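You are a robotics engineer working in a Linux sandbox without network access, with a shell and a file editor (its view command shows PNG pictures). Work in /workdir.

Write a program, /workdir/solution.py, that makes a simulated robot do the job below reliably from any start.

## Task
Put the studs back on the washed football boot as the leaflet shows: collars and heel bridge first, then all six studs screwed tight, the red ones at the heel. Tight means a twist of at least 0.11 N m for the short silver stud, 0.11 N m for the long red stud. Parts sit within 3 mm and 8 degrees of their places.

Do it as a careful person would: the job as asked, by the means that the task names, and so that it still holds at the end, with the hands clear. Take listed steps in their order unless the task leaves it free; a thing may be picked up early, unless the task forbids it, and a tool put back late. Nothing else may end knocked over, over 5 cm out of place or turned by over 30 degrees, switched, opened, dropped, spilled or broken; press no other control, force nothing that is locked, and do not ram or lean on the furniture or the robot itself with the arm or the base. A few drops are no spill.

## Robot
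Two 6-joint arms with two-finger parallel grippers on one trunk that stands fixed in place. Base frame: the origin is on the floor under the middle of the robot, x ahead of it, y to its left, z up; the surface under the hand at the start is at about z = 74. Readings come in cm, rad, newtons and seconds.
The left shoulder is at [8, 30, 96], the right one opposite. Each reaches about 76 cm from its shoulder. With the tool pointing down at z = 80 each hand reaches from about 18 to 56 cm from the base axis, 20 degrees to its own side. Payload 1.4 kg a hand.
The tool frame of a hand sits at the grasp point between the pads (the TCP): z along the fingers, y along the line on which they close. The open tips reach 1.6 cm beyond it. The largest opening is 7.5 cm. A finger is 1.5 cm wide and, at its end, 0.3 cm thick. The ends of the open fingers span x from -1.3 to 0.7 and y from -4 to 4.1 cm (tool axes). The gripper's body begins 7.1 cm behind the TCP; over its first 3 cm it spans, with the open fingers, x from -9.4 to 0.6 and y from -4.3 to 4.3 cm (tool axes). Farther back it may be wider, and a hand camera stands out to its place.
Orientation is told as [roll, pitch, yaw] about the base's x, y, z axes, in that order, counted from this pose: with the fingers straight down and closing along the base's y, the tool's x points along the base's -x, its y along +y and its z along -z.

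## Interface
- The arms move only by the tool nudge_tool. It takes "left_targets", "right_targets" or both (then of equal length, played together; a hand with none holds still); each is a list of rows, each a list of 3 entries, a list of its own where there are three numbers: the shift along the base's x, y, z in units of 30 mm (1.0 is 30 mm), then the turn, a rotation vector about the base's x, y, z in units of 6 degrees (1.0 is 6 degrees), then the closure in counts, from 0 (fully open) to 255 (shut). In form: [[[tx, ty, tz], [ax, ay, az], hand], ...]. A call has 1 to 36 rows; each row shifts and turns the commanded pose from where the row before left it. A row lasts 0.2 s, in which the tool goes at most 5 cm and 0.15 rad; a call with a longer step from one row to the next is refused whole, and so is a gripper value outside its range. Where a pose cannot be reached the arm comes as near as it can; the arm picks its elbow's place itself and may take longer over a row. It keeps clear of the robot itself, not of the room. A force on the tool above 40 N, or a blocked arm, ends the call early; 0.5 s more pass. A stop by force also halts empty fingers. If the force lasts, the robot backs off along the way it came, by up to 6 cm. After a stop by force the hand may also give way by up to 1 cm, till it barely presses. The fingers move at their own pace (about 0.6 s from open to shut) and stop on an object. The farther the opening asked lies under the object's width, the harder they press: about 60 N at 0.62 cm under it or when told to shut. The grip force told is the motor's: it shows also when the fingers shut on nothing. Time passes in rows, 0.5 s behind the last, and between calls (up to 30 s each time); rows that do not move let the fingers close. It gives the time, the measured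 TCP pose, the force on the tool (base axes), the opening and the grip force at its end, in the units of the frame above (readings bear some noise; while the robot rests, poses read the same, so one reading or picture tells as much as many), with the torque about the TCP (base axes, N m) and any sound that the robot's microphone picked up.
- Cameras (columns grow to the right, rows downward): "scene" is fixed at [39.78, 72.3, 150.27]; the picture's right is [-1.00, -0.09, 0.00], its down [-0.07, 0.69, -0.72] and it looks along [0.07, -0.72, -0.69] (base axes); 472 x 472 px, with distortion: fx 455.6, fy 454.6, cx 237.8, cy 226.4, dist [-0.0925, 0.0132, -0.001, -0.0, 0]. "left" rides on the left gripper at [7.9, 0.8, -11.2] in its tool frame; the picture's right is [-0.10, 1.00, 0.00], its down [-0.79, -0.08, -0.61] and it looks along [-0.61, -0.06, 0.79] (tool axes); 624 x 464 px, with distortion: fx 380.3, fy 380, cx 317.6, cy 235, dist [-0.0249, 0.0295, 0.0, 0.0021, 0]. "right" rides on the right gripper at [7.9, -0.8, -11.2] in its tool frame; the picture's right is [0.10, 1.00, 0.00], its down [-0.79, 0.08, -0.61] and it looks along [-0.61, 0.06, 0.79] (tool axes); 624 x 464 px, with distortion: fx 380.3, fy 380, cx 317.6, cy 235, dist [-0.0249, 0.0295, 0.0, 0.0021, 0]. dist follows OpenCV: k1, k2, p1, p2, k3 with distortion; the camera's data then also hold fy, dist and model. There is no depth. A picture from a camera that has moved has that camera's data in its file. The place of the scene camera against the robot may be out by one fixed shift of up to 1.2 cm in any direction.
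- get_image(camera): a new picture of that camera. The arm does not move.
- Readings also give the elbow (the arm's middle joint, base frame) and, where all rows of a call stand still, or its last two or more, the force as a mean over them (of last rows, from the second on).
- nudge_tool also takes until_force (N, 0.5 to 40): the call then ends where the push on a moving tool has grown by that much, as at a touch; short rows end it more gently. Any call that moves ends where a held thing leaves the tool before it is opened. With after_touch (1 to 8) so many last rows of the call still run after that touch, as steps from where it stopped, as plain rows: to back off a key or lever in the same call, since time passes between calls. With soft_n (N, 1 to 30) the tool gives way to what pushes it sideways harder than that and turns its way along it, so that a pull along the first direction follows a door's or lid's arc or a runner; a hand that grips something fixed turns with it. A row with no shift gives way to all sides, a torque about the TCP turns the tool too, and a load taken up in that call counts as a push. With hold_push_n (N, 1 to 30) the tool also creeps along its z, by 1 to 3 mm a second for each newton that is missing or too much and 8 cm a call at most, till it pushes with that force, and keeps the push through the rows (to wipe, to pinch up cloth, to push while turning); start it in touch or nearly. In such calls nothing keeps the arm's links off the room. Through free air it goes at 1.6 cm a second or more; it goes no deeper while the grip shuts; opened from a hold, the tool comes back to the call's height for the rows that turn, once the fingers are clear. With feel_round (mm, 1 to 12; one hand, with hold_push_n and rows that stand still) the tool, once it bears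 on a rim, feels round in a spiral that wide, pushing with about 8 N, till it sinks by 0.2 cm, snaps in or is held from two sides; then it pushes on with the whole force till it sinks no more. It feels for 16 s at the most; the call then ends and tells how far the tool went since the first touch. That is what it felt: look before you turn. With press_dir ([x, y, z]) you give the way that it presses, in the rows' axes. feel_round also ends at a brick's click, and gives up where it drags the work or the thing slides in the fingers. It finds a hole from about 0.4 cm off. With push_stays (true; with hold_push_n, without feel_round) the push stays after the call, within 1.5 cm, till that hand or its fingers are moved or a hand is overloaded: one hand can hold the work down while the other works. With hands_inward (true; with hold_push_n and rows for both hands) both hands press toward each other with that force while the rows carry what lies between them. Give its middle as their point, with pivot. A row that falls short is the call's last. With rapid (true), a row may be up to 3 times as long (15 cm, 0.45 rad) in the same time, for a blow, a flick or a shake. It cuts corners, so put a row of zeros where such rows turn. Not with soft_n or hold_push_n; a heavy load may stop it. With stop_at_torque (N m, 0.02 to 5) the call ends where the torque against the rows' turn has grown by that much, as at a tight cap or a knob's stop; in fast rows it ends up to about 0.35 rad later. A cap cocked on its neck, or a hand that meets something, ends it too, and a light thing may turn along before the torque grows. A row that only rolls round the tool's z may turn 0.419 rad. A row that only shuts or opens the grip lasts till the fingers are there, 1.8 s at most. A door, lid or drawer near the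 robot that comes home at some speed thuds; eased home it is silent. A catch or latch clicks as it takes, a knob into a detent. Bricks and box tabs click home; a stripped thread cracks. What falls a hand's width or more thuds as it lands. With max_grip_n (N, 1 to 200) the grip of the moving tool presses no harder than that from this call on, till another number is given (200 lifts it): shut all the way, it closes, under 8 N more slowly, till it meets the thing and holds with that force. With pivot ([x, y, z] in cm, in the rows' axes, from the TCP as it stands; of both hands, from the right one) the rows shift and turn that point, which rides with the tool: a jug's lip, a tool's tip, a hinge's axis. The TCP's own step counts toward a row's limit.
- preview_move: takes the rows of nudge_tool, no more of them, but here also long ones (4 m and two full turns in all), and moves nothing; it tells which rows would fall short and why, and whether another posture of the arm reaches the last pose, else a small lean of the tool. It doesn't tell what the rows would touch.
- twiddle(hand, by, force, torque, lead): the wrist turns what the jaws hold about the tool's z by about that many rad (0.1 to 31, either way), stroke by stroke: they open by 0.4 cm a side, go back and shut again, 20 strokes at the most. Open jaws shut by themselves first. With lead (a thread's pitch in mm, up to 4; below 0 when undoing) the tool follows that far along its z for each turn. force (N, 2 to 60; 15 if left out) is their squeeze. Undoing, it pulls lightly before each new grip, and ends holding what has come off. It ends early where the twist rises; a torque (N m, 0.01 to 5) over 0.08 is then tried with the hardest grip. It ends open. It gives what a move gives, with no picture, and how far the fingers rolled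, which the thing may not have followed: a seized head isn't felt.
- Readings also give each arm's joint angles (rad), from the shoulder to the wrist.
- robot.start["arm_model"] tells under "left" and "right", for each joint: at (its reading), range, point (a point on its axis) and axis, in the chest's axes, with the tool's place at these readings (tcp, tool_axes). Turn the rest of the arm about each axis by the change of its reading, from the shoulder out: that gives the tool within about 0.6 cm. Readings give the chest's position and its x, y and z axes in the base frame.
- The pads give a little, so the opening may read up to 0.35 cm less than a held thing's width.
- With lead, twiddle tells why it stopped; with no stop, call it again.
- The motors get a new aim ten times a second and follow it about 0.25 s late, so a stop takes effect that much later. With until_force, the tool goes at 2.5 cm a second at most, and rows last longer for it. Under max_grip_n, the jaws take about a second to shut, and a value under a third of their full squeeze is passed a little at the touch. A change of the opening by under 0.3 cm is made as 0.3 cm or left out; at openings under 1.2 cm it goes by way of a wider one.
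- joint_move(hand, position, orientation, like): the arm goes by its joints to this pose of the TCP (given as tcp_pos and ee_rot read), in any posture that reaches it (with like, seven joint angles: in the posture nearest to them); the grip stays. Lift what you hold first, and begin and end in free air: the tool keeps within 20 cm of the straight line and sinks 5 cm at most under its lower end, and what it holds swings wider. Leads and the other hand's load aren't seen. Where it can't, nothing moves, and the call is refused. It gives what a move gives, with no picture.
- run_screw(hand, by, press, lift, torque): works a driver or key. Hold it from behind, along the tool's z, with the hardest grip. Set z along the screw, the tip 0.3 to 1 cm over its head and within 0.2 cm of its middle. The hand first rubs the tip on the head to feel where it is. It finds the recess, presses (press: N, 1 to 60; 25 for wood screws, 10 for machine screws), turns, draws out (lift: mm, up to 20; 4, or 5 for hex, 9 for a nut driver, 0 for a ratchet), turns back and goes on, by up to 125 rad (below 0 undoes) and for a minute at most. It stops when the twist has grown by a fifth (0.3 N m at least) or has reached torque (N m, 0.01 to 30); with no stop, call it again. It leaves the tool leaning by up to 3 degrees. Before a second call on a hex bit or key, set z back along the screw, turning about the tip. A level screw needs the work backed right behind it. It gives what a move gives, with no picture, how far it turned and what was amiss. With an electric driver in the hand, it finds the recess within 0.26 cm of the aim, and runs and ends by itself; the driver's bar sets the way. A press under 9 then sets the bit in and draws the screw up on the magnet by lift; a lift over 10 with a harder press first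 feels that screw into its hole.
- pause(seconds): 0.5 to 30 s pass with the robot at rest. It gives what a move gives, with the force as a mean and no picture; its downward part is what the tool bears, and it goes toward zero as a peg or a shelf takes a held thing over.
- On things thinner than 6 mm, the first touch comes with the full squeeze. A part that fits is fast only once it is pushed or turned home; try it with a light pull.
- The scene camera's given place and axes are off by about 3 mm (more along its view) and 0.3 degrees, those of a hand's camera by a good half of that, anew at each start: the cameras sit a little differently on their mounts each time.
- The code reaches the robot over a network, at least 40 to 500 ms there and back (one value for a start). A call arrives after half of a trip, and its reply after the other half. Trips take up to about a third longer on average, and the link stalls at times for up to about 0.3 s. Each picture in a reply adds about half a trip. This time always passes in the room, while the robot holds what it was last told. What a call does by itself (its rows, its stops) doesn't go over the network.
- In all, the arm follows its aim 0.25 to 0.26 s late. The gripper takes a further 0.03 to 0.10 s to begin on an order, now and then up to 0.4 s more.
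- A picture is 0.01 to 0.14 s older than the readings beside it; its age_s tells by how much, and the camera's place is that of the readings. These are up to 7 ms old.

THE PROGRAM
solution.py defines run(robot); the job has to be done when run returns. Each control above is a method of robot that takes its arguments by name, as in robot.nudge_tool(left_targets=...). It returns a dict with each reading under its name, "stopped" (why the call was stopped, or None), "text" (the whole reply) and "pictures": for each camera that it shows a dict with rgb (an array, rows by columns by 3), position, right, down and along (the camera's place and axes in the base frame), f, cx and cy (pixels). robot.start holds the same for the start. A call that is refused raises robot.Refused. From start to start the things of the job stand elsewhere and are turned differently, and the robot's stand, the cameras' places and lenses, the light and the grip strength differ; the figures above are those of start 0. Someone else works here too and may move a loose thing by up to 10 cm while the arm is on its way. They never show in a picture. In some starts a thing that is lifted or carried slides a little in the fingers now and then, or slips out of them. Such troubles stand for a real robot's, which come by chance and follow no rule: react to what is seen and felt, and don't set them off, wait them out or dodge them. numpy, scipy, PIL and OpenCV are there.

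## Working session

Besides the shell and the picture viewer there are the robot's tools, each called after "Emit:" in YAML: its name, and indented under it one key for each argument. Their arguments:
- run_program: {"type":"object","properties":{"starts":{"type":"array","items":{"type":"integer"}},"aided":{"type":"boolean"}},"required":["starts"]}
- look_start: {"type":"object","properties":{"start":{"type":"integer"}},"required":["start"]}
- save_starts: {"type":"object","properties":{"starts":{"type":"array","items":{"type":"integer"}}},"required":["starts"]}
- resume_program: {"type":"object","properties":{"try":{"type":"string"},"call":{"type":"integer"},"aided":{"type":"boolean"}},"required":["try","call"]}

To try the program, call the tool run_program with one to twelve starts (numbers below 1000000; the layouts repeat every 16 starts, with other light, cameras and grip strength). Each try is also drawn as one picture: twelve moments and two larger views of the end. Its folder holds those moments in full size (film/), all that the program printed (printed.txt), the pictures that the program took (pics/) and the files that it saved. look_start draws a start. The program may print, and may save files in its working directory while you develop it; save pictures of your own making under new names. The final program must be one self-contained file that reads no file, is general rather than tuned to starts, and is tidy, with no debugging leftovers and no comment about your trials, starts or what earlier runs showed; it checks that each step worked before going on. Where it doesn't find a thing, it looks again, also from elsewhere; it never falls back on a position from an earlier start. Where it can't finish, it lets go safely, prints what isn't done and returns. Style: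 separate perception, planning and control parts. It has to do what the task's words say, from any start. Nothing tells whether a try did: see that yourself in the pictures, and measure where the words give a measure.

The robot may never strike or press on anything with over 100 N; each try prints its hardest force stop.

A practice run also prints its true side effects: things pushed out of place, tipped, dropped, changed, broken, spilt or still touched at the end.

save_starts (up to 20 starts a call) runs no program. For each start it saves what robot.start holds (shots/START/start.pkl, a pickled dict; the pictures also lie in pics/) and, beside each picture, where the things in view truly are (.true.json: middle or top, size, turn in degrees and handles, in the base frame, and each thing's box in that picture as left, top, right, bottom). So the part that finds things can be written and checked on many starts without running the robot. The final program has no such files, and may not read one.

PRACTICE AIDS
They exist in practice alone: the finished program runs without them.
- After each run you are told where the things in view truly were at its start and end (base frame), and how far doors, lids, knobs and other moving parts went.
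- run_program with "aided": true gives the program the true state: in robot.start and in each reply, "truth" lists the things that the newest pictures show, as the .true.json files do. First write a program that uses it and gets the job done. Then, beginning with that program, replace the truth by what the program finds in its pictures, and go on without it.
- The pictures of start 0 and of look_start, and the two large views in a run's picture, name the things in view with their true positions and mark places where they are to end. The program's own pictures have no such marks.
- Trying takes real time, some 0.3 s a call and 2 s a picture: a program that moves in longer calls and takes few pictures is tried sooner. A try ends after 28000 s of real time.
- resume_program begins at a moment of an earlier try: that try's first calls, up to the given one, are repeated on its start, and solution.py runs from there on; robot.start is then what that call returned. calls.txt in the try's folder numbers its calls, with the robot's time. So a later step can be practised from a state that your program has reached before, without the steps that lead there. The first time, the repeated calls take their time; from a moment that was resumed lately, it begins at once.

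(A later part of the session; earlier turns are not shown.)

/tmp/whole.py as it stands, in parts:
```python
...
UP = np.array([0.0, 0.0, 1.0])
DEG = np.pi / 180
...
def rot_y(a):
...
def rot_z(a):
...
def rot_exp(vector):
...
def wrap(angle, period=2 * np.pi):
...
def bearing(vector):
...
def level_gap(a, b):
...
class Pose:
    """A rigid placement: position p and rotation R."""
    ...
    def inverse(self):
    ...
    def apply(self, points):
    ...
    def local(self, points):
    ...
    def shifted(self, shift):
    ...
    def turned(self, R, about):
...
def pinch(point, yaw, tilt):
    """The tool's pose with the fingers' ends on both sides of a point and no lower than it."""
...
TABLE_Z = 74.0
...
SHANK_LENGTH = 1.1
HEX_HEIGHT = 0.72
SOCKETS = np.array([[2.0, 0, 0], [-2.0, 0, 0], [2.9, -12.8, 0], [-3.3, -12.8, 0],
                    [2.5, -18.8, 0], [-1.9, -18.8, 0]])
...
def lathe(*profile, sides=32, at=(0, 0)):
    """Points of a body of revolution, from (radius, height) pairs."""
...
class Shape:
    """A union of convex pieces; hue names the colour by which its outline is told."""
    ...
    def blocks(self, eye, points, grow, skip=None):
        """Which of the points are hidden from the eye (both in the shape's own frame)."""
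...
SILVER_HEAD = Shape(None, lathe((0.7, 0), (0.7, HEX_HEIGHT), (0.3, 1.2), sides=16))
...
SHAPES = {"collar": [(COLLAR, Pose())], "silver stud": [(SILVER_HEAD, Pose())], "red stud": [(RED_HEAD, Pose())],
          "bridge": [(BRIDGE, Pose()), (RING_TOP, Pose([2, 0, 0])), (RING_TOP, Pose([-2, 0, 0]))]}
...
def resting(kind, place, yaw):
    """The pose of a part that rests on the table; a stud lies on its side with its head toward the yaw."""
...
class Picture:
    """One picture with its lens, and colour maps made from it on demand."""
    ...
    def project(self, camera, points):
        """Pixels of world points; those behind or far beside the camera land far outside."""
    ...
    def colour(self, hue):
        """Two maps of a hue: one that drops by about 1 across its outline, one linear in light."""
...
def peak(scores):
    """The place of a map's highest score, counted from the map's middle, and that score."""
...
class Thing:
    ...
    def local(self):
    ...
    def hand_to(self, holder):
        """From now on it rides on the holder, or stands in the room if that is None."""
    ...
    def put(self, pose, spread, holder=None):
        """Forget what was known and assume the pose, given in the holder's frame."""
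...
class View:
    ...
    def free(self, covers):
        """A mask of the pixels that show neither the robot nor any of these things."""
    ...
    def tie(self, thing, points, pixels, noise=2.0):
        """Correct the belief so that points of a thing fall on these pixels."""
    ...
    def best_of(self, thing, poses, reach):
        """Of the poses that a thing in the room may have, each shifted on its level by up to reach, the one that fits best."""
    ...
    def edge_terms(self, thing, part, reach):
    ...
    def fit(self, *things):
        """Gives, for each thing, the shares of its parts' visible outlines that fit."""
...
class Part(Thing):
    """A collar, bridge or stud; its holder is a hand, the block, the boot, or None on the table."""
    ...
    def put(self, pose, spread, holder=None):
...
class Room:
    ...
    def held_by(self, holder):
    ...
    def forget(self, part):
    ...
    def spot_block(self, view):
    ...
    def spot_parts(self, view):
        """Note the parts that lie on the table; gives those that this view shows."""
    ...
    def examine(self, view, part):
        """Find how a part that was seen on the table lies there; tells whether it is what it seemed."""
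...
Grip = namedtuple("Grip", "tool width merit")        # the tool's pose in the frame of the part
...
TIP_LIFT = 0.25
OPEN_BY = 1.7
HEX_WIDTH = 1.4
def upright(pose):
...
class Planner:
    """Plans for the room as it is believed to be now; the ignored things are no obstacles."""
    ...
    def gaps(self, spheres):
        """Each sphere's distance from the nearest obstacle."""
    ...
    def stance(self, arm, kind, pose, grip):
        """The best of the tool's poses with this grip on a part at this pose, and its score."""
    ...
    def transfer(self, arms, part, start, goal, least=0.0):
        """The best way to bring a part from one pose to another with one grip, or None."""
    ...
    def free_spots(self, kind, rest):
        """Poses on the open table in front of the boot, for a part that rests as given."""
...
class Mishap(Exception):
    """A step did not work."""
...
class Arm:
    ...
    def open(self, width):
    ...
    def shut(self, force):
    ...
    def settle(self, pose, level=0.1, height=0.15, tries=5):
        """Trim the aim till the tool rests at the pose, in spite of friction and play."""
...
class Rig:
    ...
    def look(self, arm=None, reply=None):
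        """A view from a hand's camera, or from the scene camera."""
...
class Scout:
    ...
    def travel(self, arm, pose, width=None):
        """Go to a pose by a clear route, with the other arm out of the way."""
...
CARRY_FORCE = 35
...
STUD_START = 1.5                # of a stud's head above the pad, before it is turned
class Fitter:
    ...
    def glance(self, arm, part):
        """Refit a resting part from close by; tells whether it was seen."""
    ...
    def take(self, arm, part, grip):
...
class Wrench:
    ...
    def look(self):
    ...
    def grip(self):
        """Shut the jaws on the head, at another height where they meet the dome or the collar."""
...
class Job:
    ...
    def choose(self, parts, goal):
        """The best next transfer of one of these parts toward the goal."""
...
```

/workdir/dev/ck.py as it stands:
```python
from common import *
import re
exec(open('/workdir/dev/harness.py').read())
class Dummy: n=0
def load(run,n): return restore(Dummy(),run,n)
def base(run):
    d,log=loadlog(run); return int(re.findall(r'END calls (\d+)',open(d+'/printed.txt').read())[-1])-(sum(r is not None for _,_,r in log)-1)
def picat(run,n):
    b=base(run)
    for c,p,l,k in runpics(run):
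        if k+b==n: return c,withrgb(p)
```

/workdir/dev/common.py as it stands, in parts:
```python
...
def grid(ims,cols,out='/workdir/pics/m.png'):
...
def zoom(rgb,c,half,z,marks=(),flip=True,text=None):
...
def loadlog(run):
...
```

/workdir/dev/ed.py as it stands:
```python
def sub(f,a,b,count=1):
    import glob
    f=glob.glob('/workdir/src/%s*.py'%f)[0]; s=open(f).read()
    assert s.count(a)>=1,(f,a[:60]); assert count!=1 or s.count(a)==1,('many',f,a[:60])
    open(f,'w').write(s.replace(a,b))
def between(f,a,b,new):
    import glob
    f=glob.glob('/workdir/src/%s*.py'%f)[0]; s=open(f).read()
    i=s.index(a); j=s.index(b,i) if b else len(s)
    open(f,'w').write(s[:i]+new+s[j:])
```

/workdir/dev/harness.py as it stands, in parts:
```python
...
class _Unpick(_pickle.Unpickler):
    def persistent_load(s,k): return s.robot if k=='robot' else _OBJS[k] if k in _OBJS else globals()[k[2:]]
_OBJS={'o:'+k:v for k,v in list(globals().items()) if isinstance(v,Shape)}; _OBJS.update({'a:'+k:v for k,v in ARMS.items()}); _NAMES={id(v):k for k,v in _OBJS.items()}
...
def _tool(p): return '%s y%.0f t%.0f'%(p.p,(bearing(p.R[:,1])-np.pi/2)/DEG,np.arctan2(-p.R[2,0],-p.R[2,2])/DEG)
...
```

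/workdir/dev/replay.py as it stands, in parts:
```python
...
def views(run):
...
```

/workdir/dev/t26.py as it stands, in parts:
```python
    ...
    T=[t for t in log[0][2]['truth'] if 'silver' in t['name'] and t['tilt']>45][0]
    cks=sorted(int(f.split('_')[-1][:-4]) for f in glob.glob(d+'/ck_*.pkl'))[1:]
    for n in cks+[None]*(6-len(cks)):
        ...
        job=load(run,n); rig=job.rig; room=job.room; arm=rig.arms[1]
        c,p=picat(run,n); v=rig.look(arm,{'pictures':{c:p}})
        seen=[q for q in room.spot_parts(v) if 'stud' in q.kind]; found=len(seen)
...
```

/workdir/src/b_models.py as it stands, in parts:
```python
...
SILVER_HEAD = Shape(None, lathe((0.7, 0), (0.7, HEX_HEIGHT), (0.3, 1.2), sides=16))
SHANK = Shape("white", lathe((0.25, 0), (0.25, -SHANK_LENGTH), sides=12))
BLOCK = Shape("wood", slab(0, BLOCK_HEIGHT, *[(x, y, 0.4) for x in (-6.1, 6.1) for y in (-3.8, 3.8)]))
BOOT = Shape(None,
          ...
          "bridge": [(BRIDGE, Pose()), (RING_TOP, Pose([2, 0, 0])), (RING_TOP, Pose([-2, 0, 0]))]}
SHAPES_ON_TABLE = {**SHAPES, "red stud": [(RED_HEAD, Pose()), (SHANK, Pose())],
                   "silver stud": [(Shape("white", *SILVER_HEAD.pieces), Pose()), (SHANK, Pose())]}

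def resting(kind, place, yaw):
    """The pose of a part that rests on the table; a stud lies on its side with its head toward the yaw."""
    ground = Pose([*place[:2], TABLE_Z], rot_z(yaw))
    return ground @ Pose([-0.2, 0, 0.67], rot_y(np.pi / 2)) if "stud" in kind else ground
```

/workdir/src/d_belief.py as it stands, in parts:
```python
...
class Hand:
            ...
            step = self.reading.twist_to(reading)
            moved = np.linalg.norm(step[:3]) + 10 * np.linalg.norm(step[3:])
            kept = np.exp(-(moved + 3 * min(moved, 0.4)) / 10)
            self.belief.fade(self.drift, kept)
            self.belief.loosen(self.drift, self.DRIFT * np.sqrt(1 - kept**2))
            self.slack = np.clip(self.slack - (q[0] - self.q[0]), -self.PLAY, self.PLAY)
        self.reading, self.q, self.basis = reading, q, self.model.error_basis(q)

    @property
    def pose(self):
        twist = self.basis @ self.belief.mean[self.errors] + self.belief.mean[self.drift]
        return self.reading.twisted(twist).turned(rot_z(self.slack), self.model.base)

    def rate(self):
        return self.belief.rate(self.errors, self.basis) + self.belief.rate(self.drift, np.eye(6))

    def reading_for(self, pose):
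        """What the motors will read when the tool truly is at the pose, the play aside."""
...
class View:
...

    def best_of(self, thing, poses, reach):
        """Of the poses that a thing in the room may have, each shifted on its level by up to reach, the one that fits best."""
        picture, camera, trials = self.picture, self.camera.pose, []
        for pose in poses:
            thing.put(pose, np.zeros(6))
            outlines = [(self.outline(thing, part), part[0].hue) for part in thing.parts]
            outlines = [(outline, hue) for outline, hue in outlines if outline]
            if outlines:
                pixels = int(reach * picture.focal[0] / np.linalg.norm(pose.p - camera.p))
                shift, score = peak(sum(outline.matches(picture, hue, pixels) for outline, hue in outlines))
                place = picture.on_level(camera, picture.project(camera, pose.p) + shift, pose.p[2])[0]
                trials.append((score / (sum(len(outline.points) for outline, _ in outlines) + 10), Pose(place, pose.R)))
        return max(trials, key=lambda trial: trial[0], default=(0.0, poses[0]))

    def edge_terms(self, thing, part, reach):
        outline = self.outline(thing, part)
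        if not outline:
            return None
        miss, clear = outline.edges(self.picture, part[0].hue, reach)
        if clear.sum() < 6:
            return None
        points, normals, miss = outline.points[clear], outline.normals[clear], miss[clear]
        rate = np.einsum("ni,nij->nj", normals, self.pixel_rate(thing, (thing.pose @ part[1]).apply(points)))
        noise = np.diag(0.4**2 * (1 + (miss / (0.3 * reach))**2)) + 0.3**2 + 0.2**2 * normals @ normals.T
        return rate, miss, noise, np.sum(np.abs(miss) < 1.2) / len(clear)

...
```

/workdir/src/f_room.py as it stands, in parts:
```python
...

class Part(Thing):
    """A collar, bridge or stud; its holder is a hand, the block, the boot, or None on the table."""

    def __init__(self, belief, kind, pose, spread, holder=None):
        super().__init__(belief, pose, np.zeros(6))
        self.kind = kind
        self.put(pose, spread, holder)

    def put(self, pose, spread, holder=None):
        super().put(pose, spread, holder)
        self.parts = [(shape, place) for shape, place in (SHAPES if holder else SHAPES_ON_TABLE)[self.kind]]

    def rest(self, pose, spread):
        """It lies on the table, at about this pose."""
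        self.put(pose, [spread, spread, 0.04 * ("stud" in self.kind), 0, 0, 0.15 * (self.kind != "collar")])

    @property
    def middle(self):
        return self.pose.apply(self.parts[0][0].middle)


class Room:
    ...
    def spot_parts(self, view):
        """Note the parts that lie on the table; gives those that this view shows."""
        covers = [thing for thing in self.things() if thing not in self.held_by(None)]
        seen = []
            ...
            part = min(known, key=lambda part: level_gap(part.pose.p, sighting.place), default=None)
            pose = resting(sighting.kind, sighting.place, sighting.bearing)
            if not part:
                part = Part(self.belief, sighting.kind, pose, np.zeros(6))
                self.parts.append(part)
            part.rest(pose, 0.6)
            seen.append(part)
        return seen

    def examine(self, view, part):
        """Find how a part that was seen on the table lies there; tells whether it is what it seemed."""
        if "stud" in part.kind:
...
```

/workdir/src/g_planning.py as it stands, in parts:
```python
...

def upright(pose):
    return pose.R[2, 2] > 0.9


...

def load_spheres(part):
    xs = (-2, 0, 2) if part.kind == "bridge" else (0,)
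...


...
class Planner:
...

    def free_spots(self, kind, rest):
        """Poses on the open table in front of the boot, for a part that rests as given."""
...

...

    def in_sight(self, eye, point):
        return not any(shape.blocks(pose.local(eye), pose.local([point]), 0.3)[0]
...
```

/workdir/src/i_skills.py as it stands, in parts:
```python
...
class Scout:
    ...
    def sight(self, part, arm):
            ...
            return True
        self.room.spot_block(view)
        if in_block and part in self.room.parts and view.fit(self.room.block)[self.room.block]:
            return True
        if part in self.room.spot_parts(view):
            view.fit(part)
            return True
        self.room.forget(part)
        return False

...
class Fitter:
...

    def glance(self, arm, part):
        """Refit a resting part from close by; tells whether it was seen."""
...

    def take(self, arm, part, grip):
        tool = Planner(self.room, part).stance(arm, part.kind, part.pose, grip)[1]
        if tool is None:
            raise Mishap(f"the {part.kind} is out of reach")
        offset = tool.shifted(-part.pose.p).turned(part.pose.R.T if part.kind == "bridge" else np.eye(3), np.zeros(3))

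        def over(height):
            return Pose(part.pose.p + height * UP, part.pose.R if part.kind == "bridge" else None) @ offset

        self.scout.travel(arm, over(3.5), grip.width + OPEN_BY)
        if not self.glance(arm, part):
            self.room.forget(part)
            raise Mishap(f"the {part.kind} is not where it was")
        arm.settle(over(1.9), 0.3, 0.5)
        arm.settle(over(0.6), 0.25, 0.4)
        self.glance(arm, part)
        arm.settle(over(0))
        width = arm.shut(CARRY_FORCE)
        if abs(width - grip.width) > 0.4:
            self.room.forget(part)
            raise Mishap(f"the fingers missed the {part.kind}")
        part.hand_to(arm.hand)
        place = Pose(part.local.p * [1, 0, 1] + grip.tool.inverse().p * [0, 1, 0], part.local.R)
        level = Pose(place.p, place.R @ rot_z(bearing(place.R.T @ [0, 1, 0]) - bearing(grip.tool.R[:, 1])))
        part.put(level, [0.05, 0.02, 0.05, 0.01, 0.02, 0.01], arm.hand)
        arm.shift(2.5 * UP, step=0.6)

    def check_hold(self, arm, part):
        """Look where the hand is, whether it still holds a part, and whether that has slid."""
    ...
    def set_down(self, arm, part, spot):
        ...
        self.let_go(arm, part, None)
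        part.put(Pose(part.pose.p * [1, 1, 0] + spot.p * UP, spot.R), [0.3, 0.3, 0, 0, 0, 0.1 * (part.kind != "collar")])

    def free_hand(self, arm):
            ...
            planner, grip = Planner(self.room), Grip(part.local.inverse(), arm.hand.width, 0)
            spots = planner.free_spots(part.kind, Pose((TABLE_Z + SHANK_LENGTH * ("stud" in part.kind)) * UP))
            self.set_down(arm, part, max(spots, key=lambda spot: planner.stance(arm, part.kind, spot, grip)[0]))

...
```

View /workdir/pics/m.png

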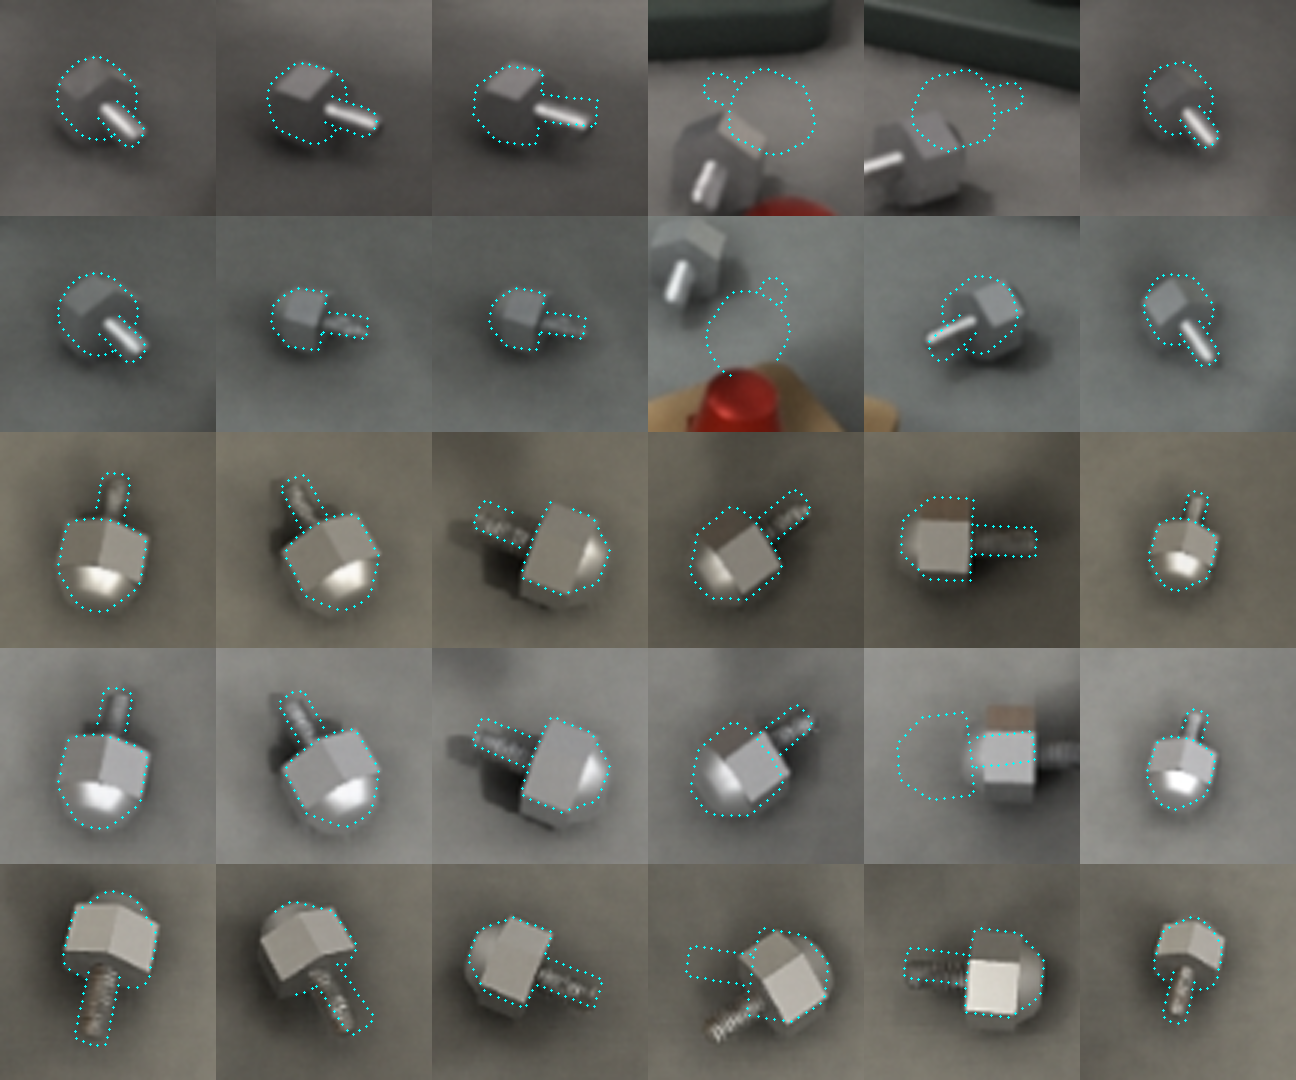

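```bash
cd /workdir/dev; cat > t27.py <<'E'
from ck import *
P=dict(sig=0.8,tau=0.035,cross=0.7,shank=0.2,wsh=1.5,wd=0.5,R=0.75,base=0.25)
for a in sys.argv[1:]: k,v=a.split('='); P[k]=float(v)
def stud_lines(eye):
    low,high=lathe((P['R'],0),sides=6),lathe((P['R'],HEX_HEIGHT),sides=6)
    mids=(low+np.roll(low,-1,0))/2
    front=np.sum(mids*(eye-mids),axis=1)>0.15*np.linalg.norm(eye)*0.65
    L=[(low[k],low[(k+1)%6],1) for k in range(6) if front[k] or eye[2]<-0.2*np.linalg.norm(eye)]
    L+=[(high[k],high[(k+1)%6],1) for k in range(6) if front[k]]
    L+=[(low[k],high[k],1) for k in range(6) if front[k] or front[k-1]]
    side=np.cross(UP,eye); side/=np.linalg.norm(side)
    for s in (-1,1):
        for z in (0,0.5): L.append((s*P['shank']*side-(z+0.05)*UP,s*P['shank']*side-(z+0.55)*UP,P['wsh']))
    return L
def edge_maps(pic):
    g=np.log(pic.grey+20); g=cv2.GaussianBlur(g,(0,0),P['sig'])
    gy,gx=np.gradient(g); out=[]
    norm=np.hypot(gx,gy)+P['tau']*0.3
    for a in np.arange(12)*np.pi/12:
        along=np.abs(gx*np.cos(a)+gy*np.sin(a)); cross=np.abs(-gx*np.sin(a)+gy*np.cos(a))
        out.append(np.tanh((along-P['cross']*cross)/P['tau']))
    return out
def match(v,place,reach,maps):
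    pic,cam=v.picture,v.camera.pose; res=[]
    r=int(reach*pic.focal[0]/np.linalg.norm(place-cam.p)); M=[np.pad(m,r+60) for m in maps]
    for yaw in range(0,360,10):
        best=(-9,)
        for roll in range(0,60,12):
            pose=resting('stud',place,yaw*DEG)@Pose(R=rot_z(roll*DEG)); eye=pose.local(cam.p)
            L=stud_lines(eye); A=np.array([l[0] for l in L]);B=np.array([l[1] for l in L]); W=np.repeat([l[2] for l in L],3)
            pts=(A[:,None]+np.array([.2,.5,.8])[:,None]*(B-A)[:,None]).reshape(-1,3)
            d=np.repeat(pic.project(cam,pose.apply(B))-pic.project(cam,pose.apply(A)),3,0)
            vis=~SILVER_HEAD.blocks(eye,pts,-0.02)|(pts[:,2]>=0)
            U=np.rint(pic.project(cam,pose.apply(pts))).astype(int)+60; K=np.rint((np.arctan2(d[:,1],d[:,0])/np.pi+.5)*12).astype(int)%12
            W=W*vis*np.minimum(np.linalg.norm(d,axis=1)*np.linalg.norm(eye)/pic.focal[0]/np.repeat(np.linalg.norm(B-A,axis=1),3)+.2,1)
            tot=sum(w*(M[k][b:b+2*r+1,a:a+2*r+1]-P['base']) for (a,b),k,w in zip(U,K,W))
            sh,s=peak(tot); s=s/45
            if s>best[0]: best=(s,yaw,roll,sh,U[vis]-60+sh)
        res.append(best)
    return res
if not os.path.exists('/tmp/views.pkl'):
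    D=[]
    for st,H in ((1,62),(17,62),(14,186),(30,186),(21,-12)):
        run='026_%d'%st; d,log=loadlog(run)
        T=[t for t in log[0][2]['truth'] if 'silver' in t['name'] and t['tilt']>45][0]
        for n in sorted(int(f.split('_')[-1][:-4]) for f in glob.glob(d+'/ck_*.pkl'))[1:]:
            job=load(run,n); rig=job.rig; c,p=picat(run,n); v=rig.look(rig.arms[1],{'pictures':{c:p}})
            off={1:(-1.2,.1),17:(-.9,.1),14:(-.2,.3),30:(-.5,.4),21:(-1.6,-.5)}[st]
            D.append((st,n,H,p,v.camera.pose.p,v.camera.pose.R,np.array(T['centre'])+[*off,0]))
    pickle.dump(D,open('/tmp/views.pkl','wb'))
ims=[];out=[]
class V: pass
for st,n,H,p,cp,cR,place in pickle.load(open('/tmp/views.pkl','rb')):
    v=V(); v.picture=Picture(p); v.camera=V(); v.camera.pose=Pose(cp,cR)
    res=match(v,place,1.2,edge_maps(v.picture)); S=np.array([r[0] for r in res]); b=res[S.argmax()]
    near=np.abs(wrap(np.arange(0,360,10)-H,360))<25
    out.append((S[near].max(),S[~near].max(),wrap(b[1]-H,360)))
    ims.append(zoom(p['rgb'],v.picture.project(v.camera.pose,place)[0],36,3,[(b[4],(0,255,255))]))
out=np.array(out); print(sys.argv[1:],'margins',np.sort(out[:,0]-out[:,1])[:8],'mean %.2f'%np.mean(out[:,0]-out[:,1]),'right',np.sort(out[:,0])[[0,1,2,15]],'rms dH %.1f'%np.sqrt(np.mean(np.minimum(out[:,2]**2,400))))
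grid(ims,6)
E
time python t27.py
```

```text
[] margins [-0.03  0.01  0.01  0.02  0.02  0.03  0.04  0.04] mean 0.11 right [0.3  0.3  0.32 0.42] rms dH 7.3
real	0m9.100s
user	0m8.374s
sys	0m0.745s
```

View /workdir/pics/m.png

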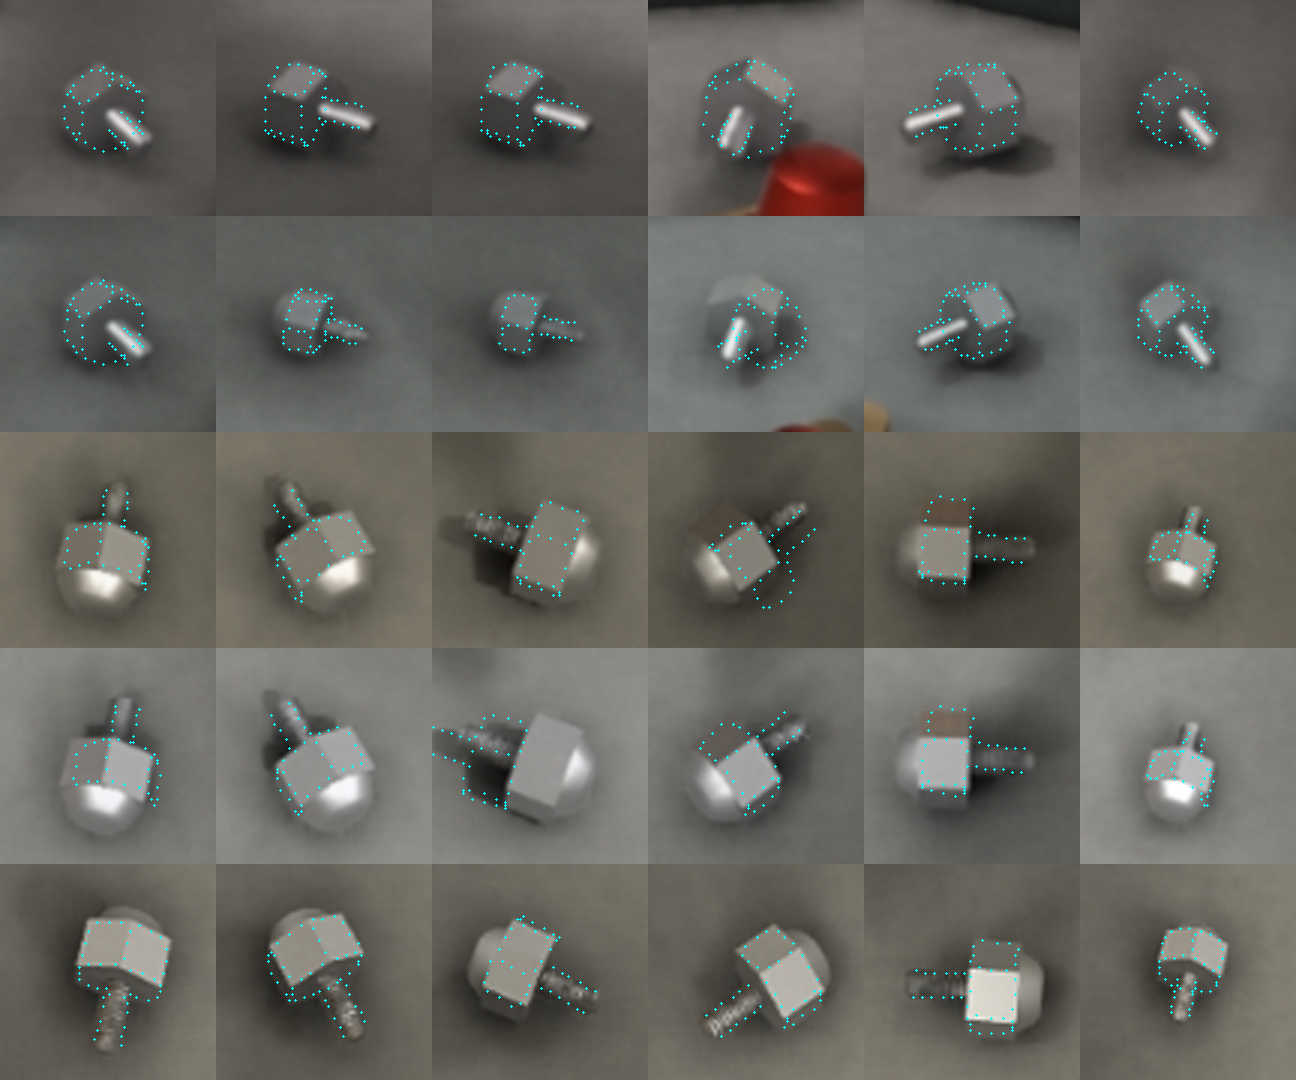

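```bash
cd /workdir/dev; cat > t28.py <<'E'
from ck import *
P=dict(s1=0.04,s2=0.2,tau=0.12,pw=1.0,base=0.25,R=0.75,shank=0.23,dome=1.0,ksh=1.0,st=15,tt=0.3)
for a in sys.argv[1:]: k,v=a.split('='); P[k]=float(v)
PIECES=[lathe((P['shank'],0),(P['shank'],-SHANK_LENGTH),sides=12),lathe((P['R'],0),(P['R'],HEX_HEIGHT),sides=6),lathe((0.63,HEX_HEIGHT),(0.5,1.0),(0.2,1.2),sides=12)]
H_=[ConvexHull(p) for p in PIECES]
def render(pic,cam,pose,corner,size):
    im=np.zeros((size,size),np.float32); eye=pose.local(cam.p)
    order=(0,1,2) if eye[2]>0 else (2,1,0)
    for k in order:
        h=H_[k]; U=np.rint((pic.project(cam,pose.apply(h.points))-corner)*8).astype(np.int32)
        sh=(np.maximum(h.equations[:,:3]@pose.R[2],0)**P['pw']*[P['ksh'],1,P['dome']][k]-P['base'])
        for tri,e,s in zip(h.simplices,h.equations,sh):
            if e[:3]@eye+e[3]>0: cv2.fillConvexPoly(im,U[tri],float(s),8,3)
    return im
def match(v,place,reach):
    pic,cam=v.picture,v.camera.pose; res=[]
    sc=pic.focal[0]/np.linalg.norm(place-cam.p); r=int(reach*sc); h=int(1.7*sc)
    dog=lambda x:cv2.GaussianBlur(x,(0,0),max(P['s1']*sc,.5))-cv2.GaussianBlur(x,(0,0),P['s2']*sc)
    u=np.rint(pic.project(cam,place)[0])
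    win=cv2.getRectSubPix(np.tanh(dog(np.log(pic.grey+20))/P['tau']),(2*(h+r)+1,)*2,tuple(u))
    for yaw in range(0,360,10):
        best=(-9,)
        for roll in range(0,60,int(P['st'])):
            pose=resting('stud',place,yaw*DEG)@Pose(R=rot_z(roll*DEG))
            T=np.tanh(dog(render(pic,cam,pose,u-h,2*h+1))/P['tt'])
            sh,s=peak(cv2.matchTemplate(win,T,cv2.TM_CCOEFF_NORMED))
            if s>best[0]: best=(s,yaw,roll,sh,pic.project(cam,pose.apply(np.vstack(PIECES[:2])))+sh,T,win)
        res.append(best)
    return res
ims=[];out=[]
class V: pass
for st,n,H,p,cp,cR,place in pickle.load(open('/tmp/views.pkl','rb')):
    v=V(); v.picture=Picture(p); v.camera=V(); v.camera.pose=Pose(cp,cR)
    res=match(v,place,1.2); S=np.array([r[0] for r in res]); b=res[S.argmax()]
    near=np.abs(wrap(np.arange(0,360,10)-H,360))<25
    out.append((S[near].max(),S[~near].max(),wrap(b[1]-H,360)))
    ims.append(zoom(p['rgb'],v.picture.project(v.camera.pose,place)[0],36,3,[(b[4],(0,255,255))]))
out=np.array(out); print(sys.argv[1:],'margins',np.sort(out[:,0]-out[:,1])[:8],'mean %.2f'%np.mean(out[:,0]-out[:,1]),'right',np.sort(out[:,0])[[0,1,2,15]],'rms dH %.1f'%np.sqrt(np.mean(np.minimum(out[:,2]**2,400))))
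grid(ims,6)
E
time python t28.py; for a in s2=0.12 s2=0.35 tau=0.05 tau=0.3 pw=2 base=0.1 base=0.4 dome=0.5 tt=0.1 tt=1; do echo $a; done | xargs -P2 -n1 python t28.py
```

```text
[] margins [-0.01  0.03  0.07  0.07  0.07  0.1   0.1   0.11] mean 0.16 right [0.37 0.4  0.43 0.57] rms dH 6.2
['s2=0.12'] margins [-0.01  0.05  0.08  0.08  0.09  0.09  0.09  0.09] mean 0.16 right [0.35 0.36 0.4  0.5 ] rms dH 4.9
['s2=0.35'] margins [-0.04 -0.03  0.01  0.03  0.04  0.05  0.05  0.06] mean 0.12 right [0.32 0.39 0.54 0.63] rms dH 8.6
['tau=0.05'] margins [0.03 0.04 0.05 0.06 0.06 0.07 0.08 0.09] mean 0.15 right [0.32 0.38 0.4  0.54] rms dH 5.4
['tau=0.3'] margins [-0.    0.03  0.07  0.07  0.07  0.09  0.1   0.1 ] mean 0.17 right [0.4  0.43 0.46 0.58] rms dH 6.3
['pw=2'] margins [0.03 0.07 0.07 0.07 0.07 0.08 0.09 0.09] mean 0.16 right [0.37 0.41 0.48 0.56] rms dH 5.7
['base=0.1'] margins [0.04 0.04 0.04 0.09 0.1  0.12 0.13 0.13] mean 0.18 right [0.37 0.42 0.44 0.59] rms dH 3.4
['base=0.4'] margins [-0.02  0.04  0.04  0.05  0.08  0.08  0.09  0.1 ] mean 0.14 right [0.37 0.4  0.48 0.54] rms dH 9.1
['dome=0.5'] margins [-0.05  0.    0.03  0.04  0.04  0.05  0.06  0.08] mean 0.12 right [0.37 0.39 0.41 0.53] rms dH 8.2
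['tt=0.1'] margins [-0.01  0.    0.02  0.02  0.03  0.05  0.05  0.06] mean 0.13 right [0.34 0.41 0.45 0.57] rms dH 8.4
['tt=1'] margins [0.02 0.04 0.08 0.08 0.09 0.11 0.12 0.12] mean 0.17 right [0.37 0.41 0.42 0.57] rms dH 4.6
real	0m7.871s
user	0m7.881s
sys	0m0.131s
```

```bash
cd /workdir/dev; for a in "base=0.1 s2=0.14 tt=1 tau=0.15" "base=0.0 s2=0.14 tt=1 tau=0.15" "base=0.1 s2=0.14 tt=1 tau=0.15 pw=2" "base=0.0 s2=0.14 tt=1 tau=0.15 pw=2" "base=0.1 s2=0.14 tt=1 tau=0.15 dome=1.4" "base=0.1 s2=0.14 tt=1 tau=0.06"  "base=0.1 s2=0.14 tt=1 tau=0.15 ksh=1.4" "base=0.1 s2=0.14 tt=1 tau=0.15 R=0.78"; do echo $a; done | xargs -P2 -L1 python t28.py;  python t28.py base=0.05 s2=0.14 tt=9 tau=0.1 pw=1.5 dome=1.2
```

```text
['base=0.1', 's2=0.14', 'tt=1', 'tau=0.15'] margins [0.04 0.07 0.08 0.08 0.09 0.1  0.12 0.12] mean 0.18 right [0.36 0.41 0.44 0.54] rms dH 3.3
['base=0.0', 's2=0.14', 'tt=1', 'tau=0.15'] margins [0.05 0.06 0.07 0.09 0.09 0.09 0.11 0.12] mean 0.18 right [0.35 0.41 0.44 0.55] rms dH 3.0
['base=0.0', 's2=0.14', 'tt=1', 'tau=0.15', 'pw=2'] margins [-0.01  0.05  0.1   0.1   0.1   0.11  0.12  0.13] mean 0.19 right [0.34 0.39 0.46 0.55] rms dH 4.9
['base=0.1', 's2=0.14', 'tt=1', 'tau=0.15', 'pw=2'] margins [0.02 0.06 0.09 0.09 0.1  0.11 0.12 0.14] mean 0.18 right [0.35 0.42 0.46 0.55] rms dH 3.3
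['base=0.1', 's2=0.14', 'tt=1', 'tau=0.15', 'dome=1.4'] margins [0.02 0.07 0.08 0.09 0.1  0.1  0.11 0.13] mean 0.18 right [0.36 0.41 0.42 0.54] rms dH 3.2
['base=0.1', 's2=0.14', 'tt=1', 'tau=0.06'] margins [0.05 0.07 0.07 0.08 0.11 0.12 0.12 0.13] mean 0.18 right [0.33 0.39 0.4  0.52] rms dH 3.0
['base=0.1', 's2=0.14', 'tt=1', 'tau=0.15', 'ksh=1.4'] margins [-0.04  0.02  0.04  0.05  0.08  0.09  0.09  0.11] mean 0.15 right [0.33 0.37 0.38 0.53] rms dH 5.1
['base=0.1', 's2=0.14', 'tt=1', 'tau=0.15', 'R=0.78'] margins [0.03 0.05 0.08 0.12 0.12 0.12 0.13 0.13] mean 0.20 right [0.35 0.41 0.44 0.54] rms dH 4.3
['base=0.05', 's2=0.14', 'tt=9', 'tau=0.1', 'pw=1.5', 'dome=1.2'] margins [0.01 0.05 0.11 0.11 0.12 0.13 0.14 0.14] mean 0.19 right [0.34 0.38 0.43 0.55] rms dH 3.0
```

View /workdir/pics/m.png

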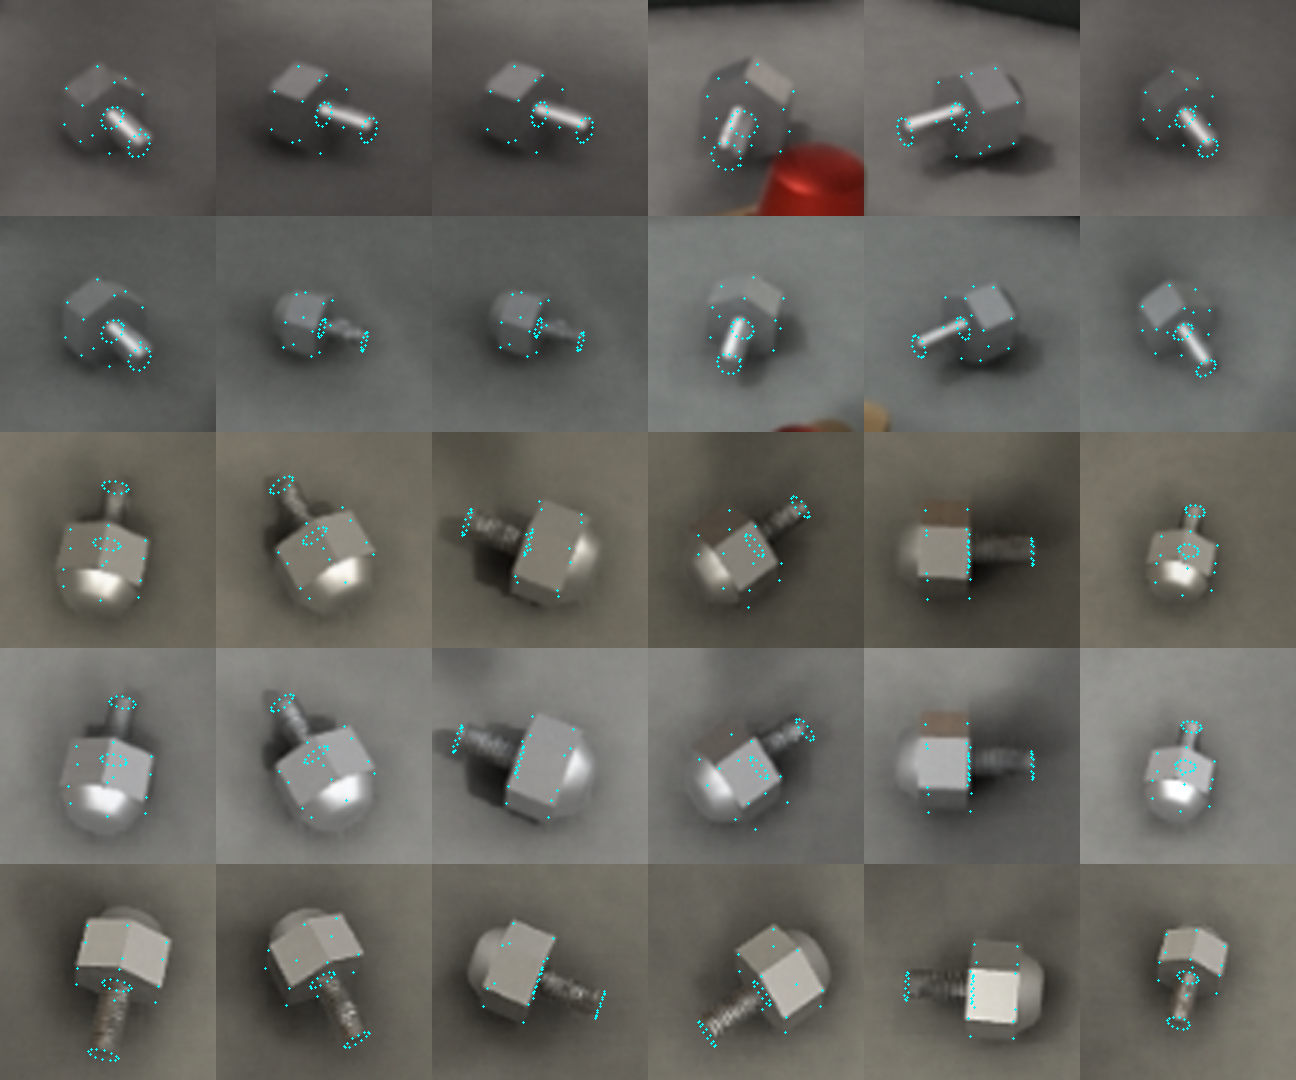

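```bash
cd /workdir/dev; python - <<'E'
from ed import *
sub('b','''SHANK = Shape("white", lathe((0.25, 0), (0.25, -SHANK_LENGTH), sides=12))
''','''SHANK_AND_HEX = [lathe((0.23, 0), (0.23, -SHANK_LENGTH), sides=12), lathe((0.76, 0), (0.76, HEX_HEIGHT), sides=6)]
STUD_FACETS = {kind: [ConvexHull(piece) for piece in (*SHANK_AND_HEX, lathe((0.63, HEX_HEIGHT), *cap, sides=12))]
               for kind, cap in (("silver stud", ((0.5, 1.0), (0.2, 1.2))), ("red stud", ((0.45, 1.65), (0.35, 1.7))))}
HEX_MIDDLE = HEX_HEIGHT / 2 * UP
''')
between('b','SHAPES_ON_TABLE','\n\ndef resting','')
sub('b','''Pose([-0.2, 0, 0.67], rot_y(np.pi / 2)) if "stud" in kind else ground''','''Pose([-HEX_HEIGHT / 2, 0, 0.67], rot_y(np.pi / 2)) if kind in STUD_FACETS else ground''')
between('d','    def best_of(','    def edge_terms(','')
between('f','class Part(','    @property\n    def middle','''class Part(Thing):
    """A collar, bridge or stud; its holder is a hand, the block, the boot, or None on the table."""

    def __init__(self, belief, kind, pose, spread, holder=None):
        super().__init__(belief, pose, spread, [(shape, place) for shape, place in SHAPES[kind]], holder)
        self.kind = kind

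    def rest(self, place, yaw, spread):
        """It lies on the table, at about this place."""
        self.put(resting(self.kind, place, yaw), [spread, spread, 0, 0, 0, 0.15 * (self.kind == "bridge")])

''')
between('f','            pose = resting(sighting','            seen.append(part)','''            if not part:
                part = Part(self.belief, sighting.kind, Pose(), np.zeros(6))
                self.parts.append(part)
            part.rest(sighting.place, sighting.bearing, 0.6)
''')
between('f','    def examine(',None,'''    def refit(self, view, part, doubt=20 * DEG):
        """Fit a resting part, whose heading may be out by the doubt; tells whether it is there."""
        if part.holder:
            shares = view.fit(part.holder, *self.held_by(part.holder))
            return bool(shares[part.holder] or shares[part])
        if part.kind not in STUD_FACETS:
            return bool(view.fit(part)[part])
        yaws = bearing(part.pose.R[:, 2]) + np.arange(-doubt, doubt, 8 * DEG)
        score, yaw, pixel = match_stud(view, part.kind, part.pose.apply(HEX_MIDDLE), yaws)
        if score > 0.3:
            part.nominal = part.nominal.turned(rot_z(yaw - bearing(part.pose.R[:, 2])), part.nominal.apply(HEX_MIDDLE))
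            view.tie(part, [HEX_MIDDLE], pixel, noise=1.5)
        return score > 0.3
''')
open('/workdir/src/e_finding.py','a').write('''

def shade_stud(view, kind, pose, corner, size):
    """A stud as the view would show it in light from above, on a square of pixels."""
    image, camera = np.zeros((size, size), np.float32), view.camera.pose
    eye = pose.local(camera.p)
    for k in (0, 1, 2) if eye[2] > 0 else (2, 1, 0):
        hull = STUD_FACETS[kind][k]
        corners = np.int32(np.rint(8 * (view.picture.project(camera, pose.apply(hull.points)) - corner)))
        front = hull.equations @ [*eye, 1] > 0
        shades = np.maximum(hull.equations[:, :3] @ pose.R[2], 0) + (kind == "red stud" and k > 0)
        for triangle, shade in zip(hull.simplices[front], shades[front]):
            cv2.fillConvexPoly(image, corners[triangle], shade, shift=3)
    return image


def match_stud(view, kind, place, yaws):
    """A stud that lies near a place: its likeness up to 1, the yaw of its head, and the pixel of its hexagon."""
    picture, camera = view.picture, view.camera.pose
    scale = picture.focal[0] / np.linalg.norm(place - camera.p)
    pixel, half, reach = np.rint(picture.project(camera, place)), int(1.8 * scale), int(1.2 * scale)

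    def detail(image):
        return cv2.GaussianBlur(image, (0, 0), max(0.04 * scale, 0.5)) - cv2.GaussianBlur(image, (0, 0), 0.14 * scale)

    light = np.log(picture.grey + 20) + (kind == "red stud") * picture.colour("red")[0]
    window = cv2.getRectSubPix(np.tanh(detail(light) / 0.1) * view.free([]), (2 * (half + reach) + 1,) * 2, tuple(pixel[0]))
    trials = []
    for yaw, roll in itertools.product(yaws, np.arange(0, 60, 15) * DEG):
        shaded = shade_stud(view, kind, resting(kind, place, yaw) @ Pose(R=rot_z(roll)), pixel - half, 2 * half + 1)
        shift, score = peak(cv2.matchTemplate(window, detail(shaded), cv2.TM_CCOEFF_NORMED))
        trials.append((score, yaw, picture.project(camera, place) + shift))
    return max(trials, key=lambda trial: trial[0])
''')
# planning
between('g','def upright(','def load_spheres','''def lying(pose):
    return pose.R[2, 2] < 0.5


def grips_for(kind, pose, exact):
    """The ways to take a part that rests like this; exact ones leave no doubt how it lies in the fingers."""
    frame, best_tilt, tilts = Pose(), 33, (15, 25, 33, 40, 45, 50, 53)
    if kind == "collar":
        spots = [((0, 0), 0, 2.1, 0.0)]
    elif kind == "bridge":
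        spots = [((-0.2, 0), yaw, 1.2, -0.01 * abs(yaw)) for yaw in ((0,) if exact else (0, -15, 15))]
        if not exact:
            spots += [((-2, 0), yaw, 2.1, -0.1 - 0.005 * abs(yaw)) for yaw in (0, -15, 15, -30, 30)]
            spots += [((0, 0), 90, 6.0, -0.35)]
    elif lying(pose):
        frame = resting(kind, (0, 0), 0).inverse().shifted([-TABLE_Z, 0, 0])
        spots = [((0.12, 0), 0, HEX_WIDTH, -0.2)]
        if exact:
            best_tilt, tilts = -10, (-26, -18, -10, -3)
        else:
            length = np.ptp(np.vstack([hull.points for hull in STUD_FACETS[kind]])[:, 2])
            spots += [((0, 0), 180, HEX_WIDTH, -0.2)]
            spots += [((length / 2 - SHANK_LENGTH - HEX_MIDDLE[2], 0), yaw, length, -0.5) for yaw in (90, -90)]
    else:
        spots = [((0, 0), 0, HEX_WIDTH, 0.0)]
    if not exact:
        tilts += (0, -15, -30)
    return [Grip(frame @ pinch([*spot, TIP_LIFT], yaw * DEG, tilt * DEG), width, merit - 0.004 * abs(tilt - best_tilt))
            for spot, yaw, width, merit in spots for tilt in tilts]


def like_poses(kind, pose):
    """The poses in which a part looks as it does in this one."""
    turns = np.arange(0, 360, 360 if lying(pose) else 180 if kind == "bridge" else 10) * DEG
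    return [Pose(pose.p, pose.R @ rot_z(turn)) for turn in turns]


''')
between('g','    def free_spots(','    def in_sight','''    def free_spots(self, kind):
        """Poses in which a part can rest on the open table in front of the boot."""
        boot = self.room.boot.pose
        for x, y in itertools.product((-15, -21, -27), (-9, 3, -21, 15)):
            place = boot.apply([x, y, 0])
            if self.gaps(np.array([[*place[:2], TABLE_Z + 9, 0], [*place[:2], TABLE_Z + 5, 0]])).min() > 4.9:
                for yaw in range(0, {"collar": 30, "bridge": 180}.get(kind, 360), 30):
                    yield resting(kind, place, yaw * DEG)

    def detour(self, arms, part, goal):
        """A first transfer to a spot on the table from which a second one reaches the goal, or None."""
        best = (0.0, None)
        for spot in self.free_spots(part.kind) if part.holder is None else ():
            second = self.transfer(arms, part, spot, goal)
            first = second and second.score + 1 > best[0] and self.transfer(arms, part, part.pose, spot)
            if first and min(first.score, second.score) + 1 > best[0]:
                best = (min(first.score, second.score) + 1, first)
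            if best[0] > 1.7:
                break
        return best[1]

''')
# skills
between('i','        self.room.spot_block(view)\n        if in_block','\n\n# ====','''        self.room.spot_block(view)
        if not in_block:
            self.room.spot_parts(view)
        if part in self.room.parts and self.room.refit(view, part, np.pi):
            return True
        self.room.forget(part)
        return False
''')
between('i','    def glance(','    def check_hold','''    def take(self, arm, part, grip):
        tool = Planner(self.room, part).stance(arm, part.kind, part.pose, grip)[1]
        if tool is None:
            raise Mishap(f"the {part.kind} is out of reach")
        offset = part.pose.inverse() @ tool

        def over(height):
            return (part.pose @ offset).shifted(height * UP)

        self.scout.travel(arm, over(3.5), grip.width + OPEN_BY)
        if not self.room.refit(self.rig.look(arm), part):
            self.room.forget(part)
            raise Mishap(f"the {part.kind} is not where it was")
        arm.settle(over(1.9), 0.3, 0.5)
        arm.settle(over(0.6), 0.25, 0.4)
        self.room.refit(self.rig.look(arm), part, 8 * DEG)
        arm.settle(over(0))
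        width = arm.shut(CARRY_FORCE)
        if abs(width - grip.width) > 0.4:
            self.room.forget(part)
            raise Mishap(f"the fingers missed the {part.kind}")
        part.hand_to(arm.hand)
        R = rot_exp(np.cross(part.local.R @ offset.R[:, 1], [0, 1, 0])) @ part.local.R
        centred = Pose(part.local.p * [1, 0, 1] - R @ offset.p * [0, 1, 0], R)
        part.put(centred, [0.05, 0.02, 0.05, 0.01, 0.02, 0.01], arm.hand)
        arm.shift(2.5 * UP, step=0.6)

''')
sub('i','''        part.put(Pose(part.pose.p * [1, 1, 0] + spot.p * UP, spot.R), [0.3, 0.3, 0, 0, 0, 0.1 * (part.kind != "collar")])
''','''        part.rest(part.pose.p, bearing(spot.R[:, 1]) - np.pi / 2, 0.4)
''')
sub('i','''            spots = planner.free_spots(part.kind, Pose((TABLE_Z + SHANK_LENGTH * ("stud" in part.kind)) * UP))
''','''            spots = list(planner.free_spots(part.kind))
            if part.kind in STUD_FACETS:
                spots += [Pose([*spot.p[:2], TABLE_Z + SHANK_LENGTH]) for spot in spots[::12]]
''')
E
cat > t29.py <<'E'
from ck import *
g=grips_for('silver stud',resting('silver stud',(0,0),0),True)[2]; print((resting('silver stud',(0,0),0)@g.tool).p, pinch([.12,0,74.25],0,-10*DEG).p)
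for run,H in (('026_1',62),('026_14',186),('026_21',-12)):
    d,log=loadlog(run); n=sorted(int(f.split('_')[-1][:-4]) for f in glob.glob(d+'/ck_*.pkl'))[1]
    job=load(run,n); rig=job.rig; room=job.room; arm=rig.arms[1]
    c,p=picat(run,n); v=rig.look(arm,{'pictures':{c:p}}); room.spot_block(v)
    T=[t for t in log[0][2]['truth'] if 'silver' in t['name'] and t['tilt']>45][0]
    part=min([q for q in room.spot_parts(v) if 'stud' in q.kind],key=lambda q:level_gap(q.pose.p,T['centre']))
    print([(q.kind[:3],*np.round(q.pose.p[:2]).astype(int).tolist()) for q in room.held_by(None)])
    t=time.time(); print(run,room.refit(v,part,np.pi),part.pose.p,bearing(part.pose.R[:,2])/DEG,time.time()-t)
    room.parts=[q for q in room.parts if q is part or (q.holder is room.block and 'red' in q.kind)]
    t=time.time()
    try: r=job.choose([part],room.boot.pose@Pose(SOCKETS[3]+STUD_START*UP)); print(r.score,r.arm.side,_tool(part.pose@r.grip.tool),r.grip.width,r.goal.p,bearing(r.goal.R[:,2])/DEG,time.time()-t)
    except Mishap as m: print(m,time.time()-t)
E
python t29.py
```

```text
[ 0.41  0.   75.85] [ 0.41  0.   75.85]Traceback (most recent call last):
  File "/workdir/dev/t29.py", line 5, in <module>
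    job=load(run,n); rig=job.rig; room=job.room; arm=rig.arms[1]
  File "/workdir/dev/ck.py", line 5, in load
    def load(run,n): return restore(Dummy(),run,n)
                            ~~~~~~~^^^^^^^^^^^^^^^
  File "<string>", line 56, in restore
  File "<string>", line 47, in persistent_load
KeyError: 'SHANK'
```

```bash
cd /workdir/dev; sed -i "s/else _OBJS\[k\] if k in _OBJS else globals()\[k\[2:\]\]/else _OBJS[k] if k in _OBJS else globals().get(k[2:],SILVER_HEAD)/" harness.py; sed -i "s/    c,p=picat(run,n); v=rig.look/    room.parts=[q for q in room.parts if q.holder]\n    c,p=picat(run,n); v=rig.look/" t29.py; python t29.py
```

```text
[ 0.41  0.   75.85] [ 0.41  0.   75.85]
[('red', 53, -17), ('red', 52, -11), ('sil', 49, -5)]
026_1 True [48.22 -5.91 74.67] 61.96125798347538 0.23990559577941895Traceback (most recent call last):
  File "/workdir/dev/t29.py", line 14, in <module>
    try: r=job.choose([part],room.boot.pose@Pose(SOCKETS[3]+STUD_START*UP)); print(r.score,r.arm.side,_tool(part.pose@r.grip.tool),r.grip.width,r.goal.p,bearing(r.goal.R[:,2])/DEG,time.time()-t)
                                                                                                      ^^^^^
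NameError: name '_tool' is not defined. Did you mean: 'bool'?
```

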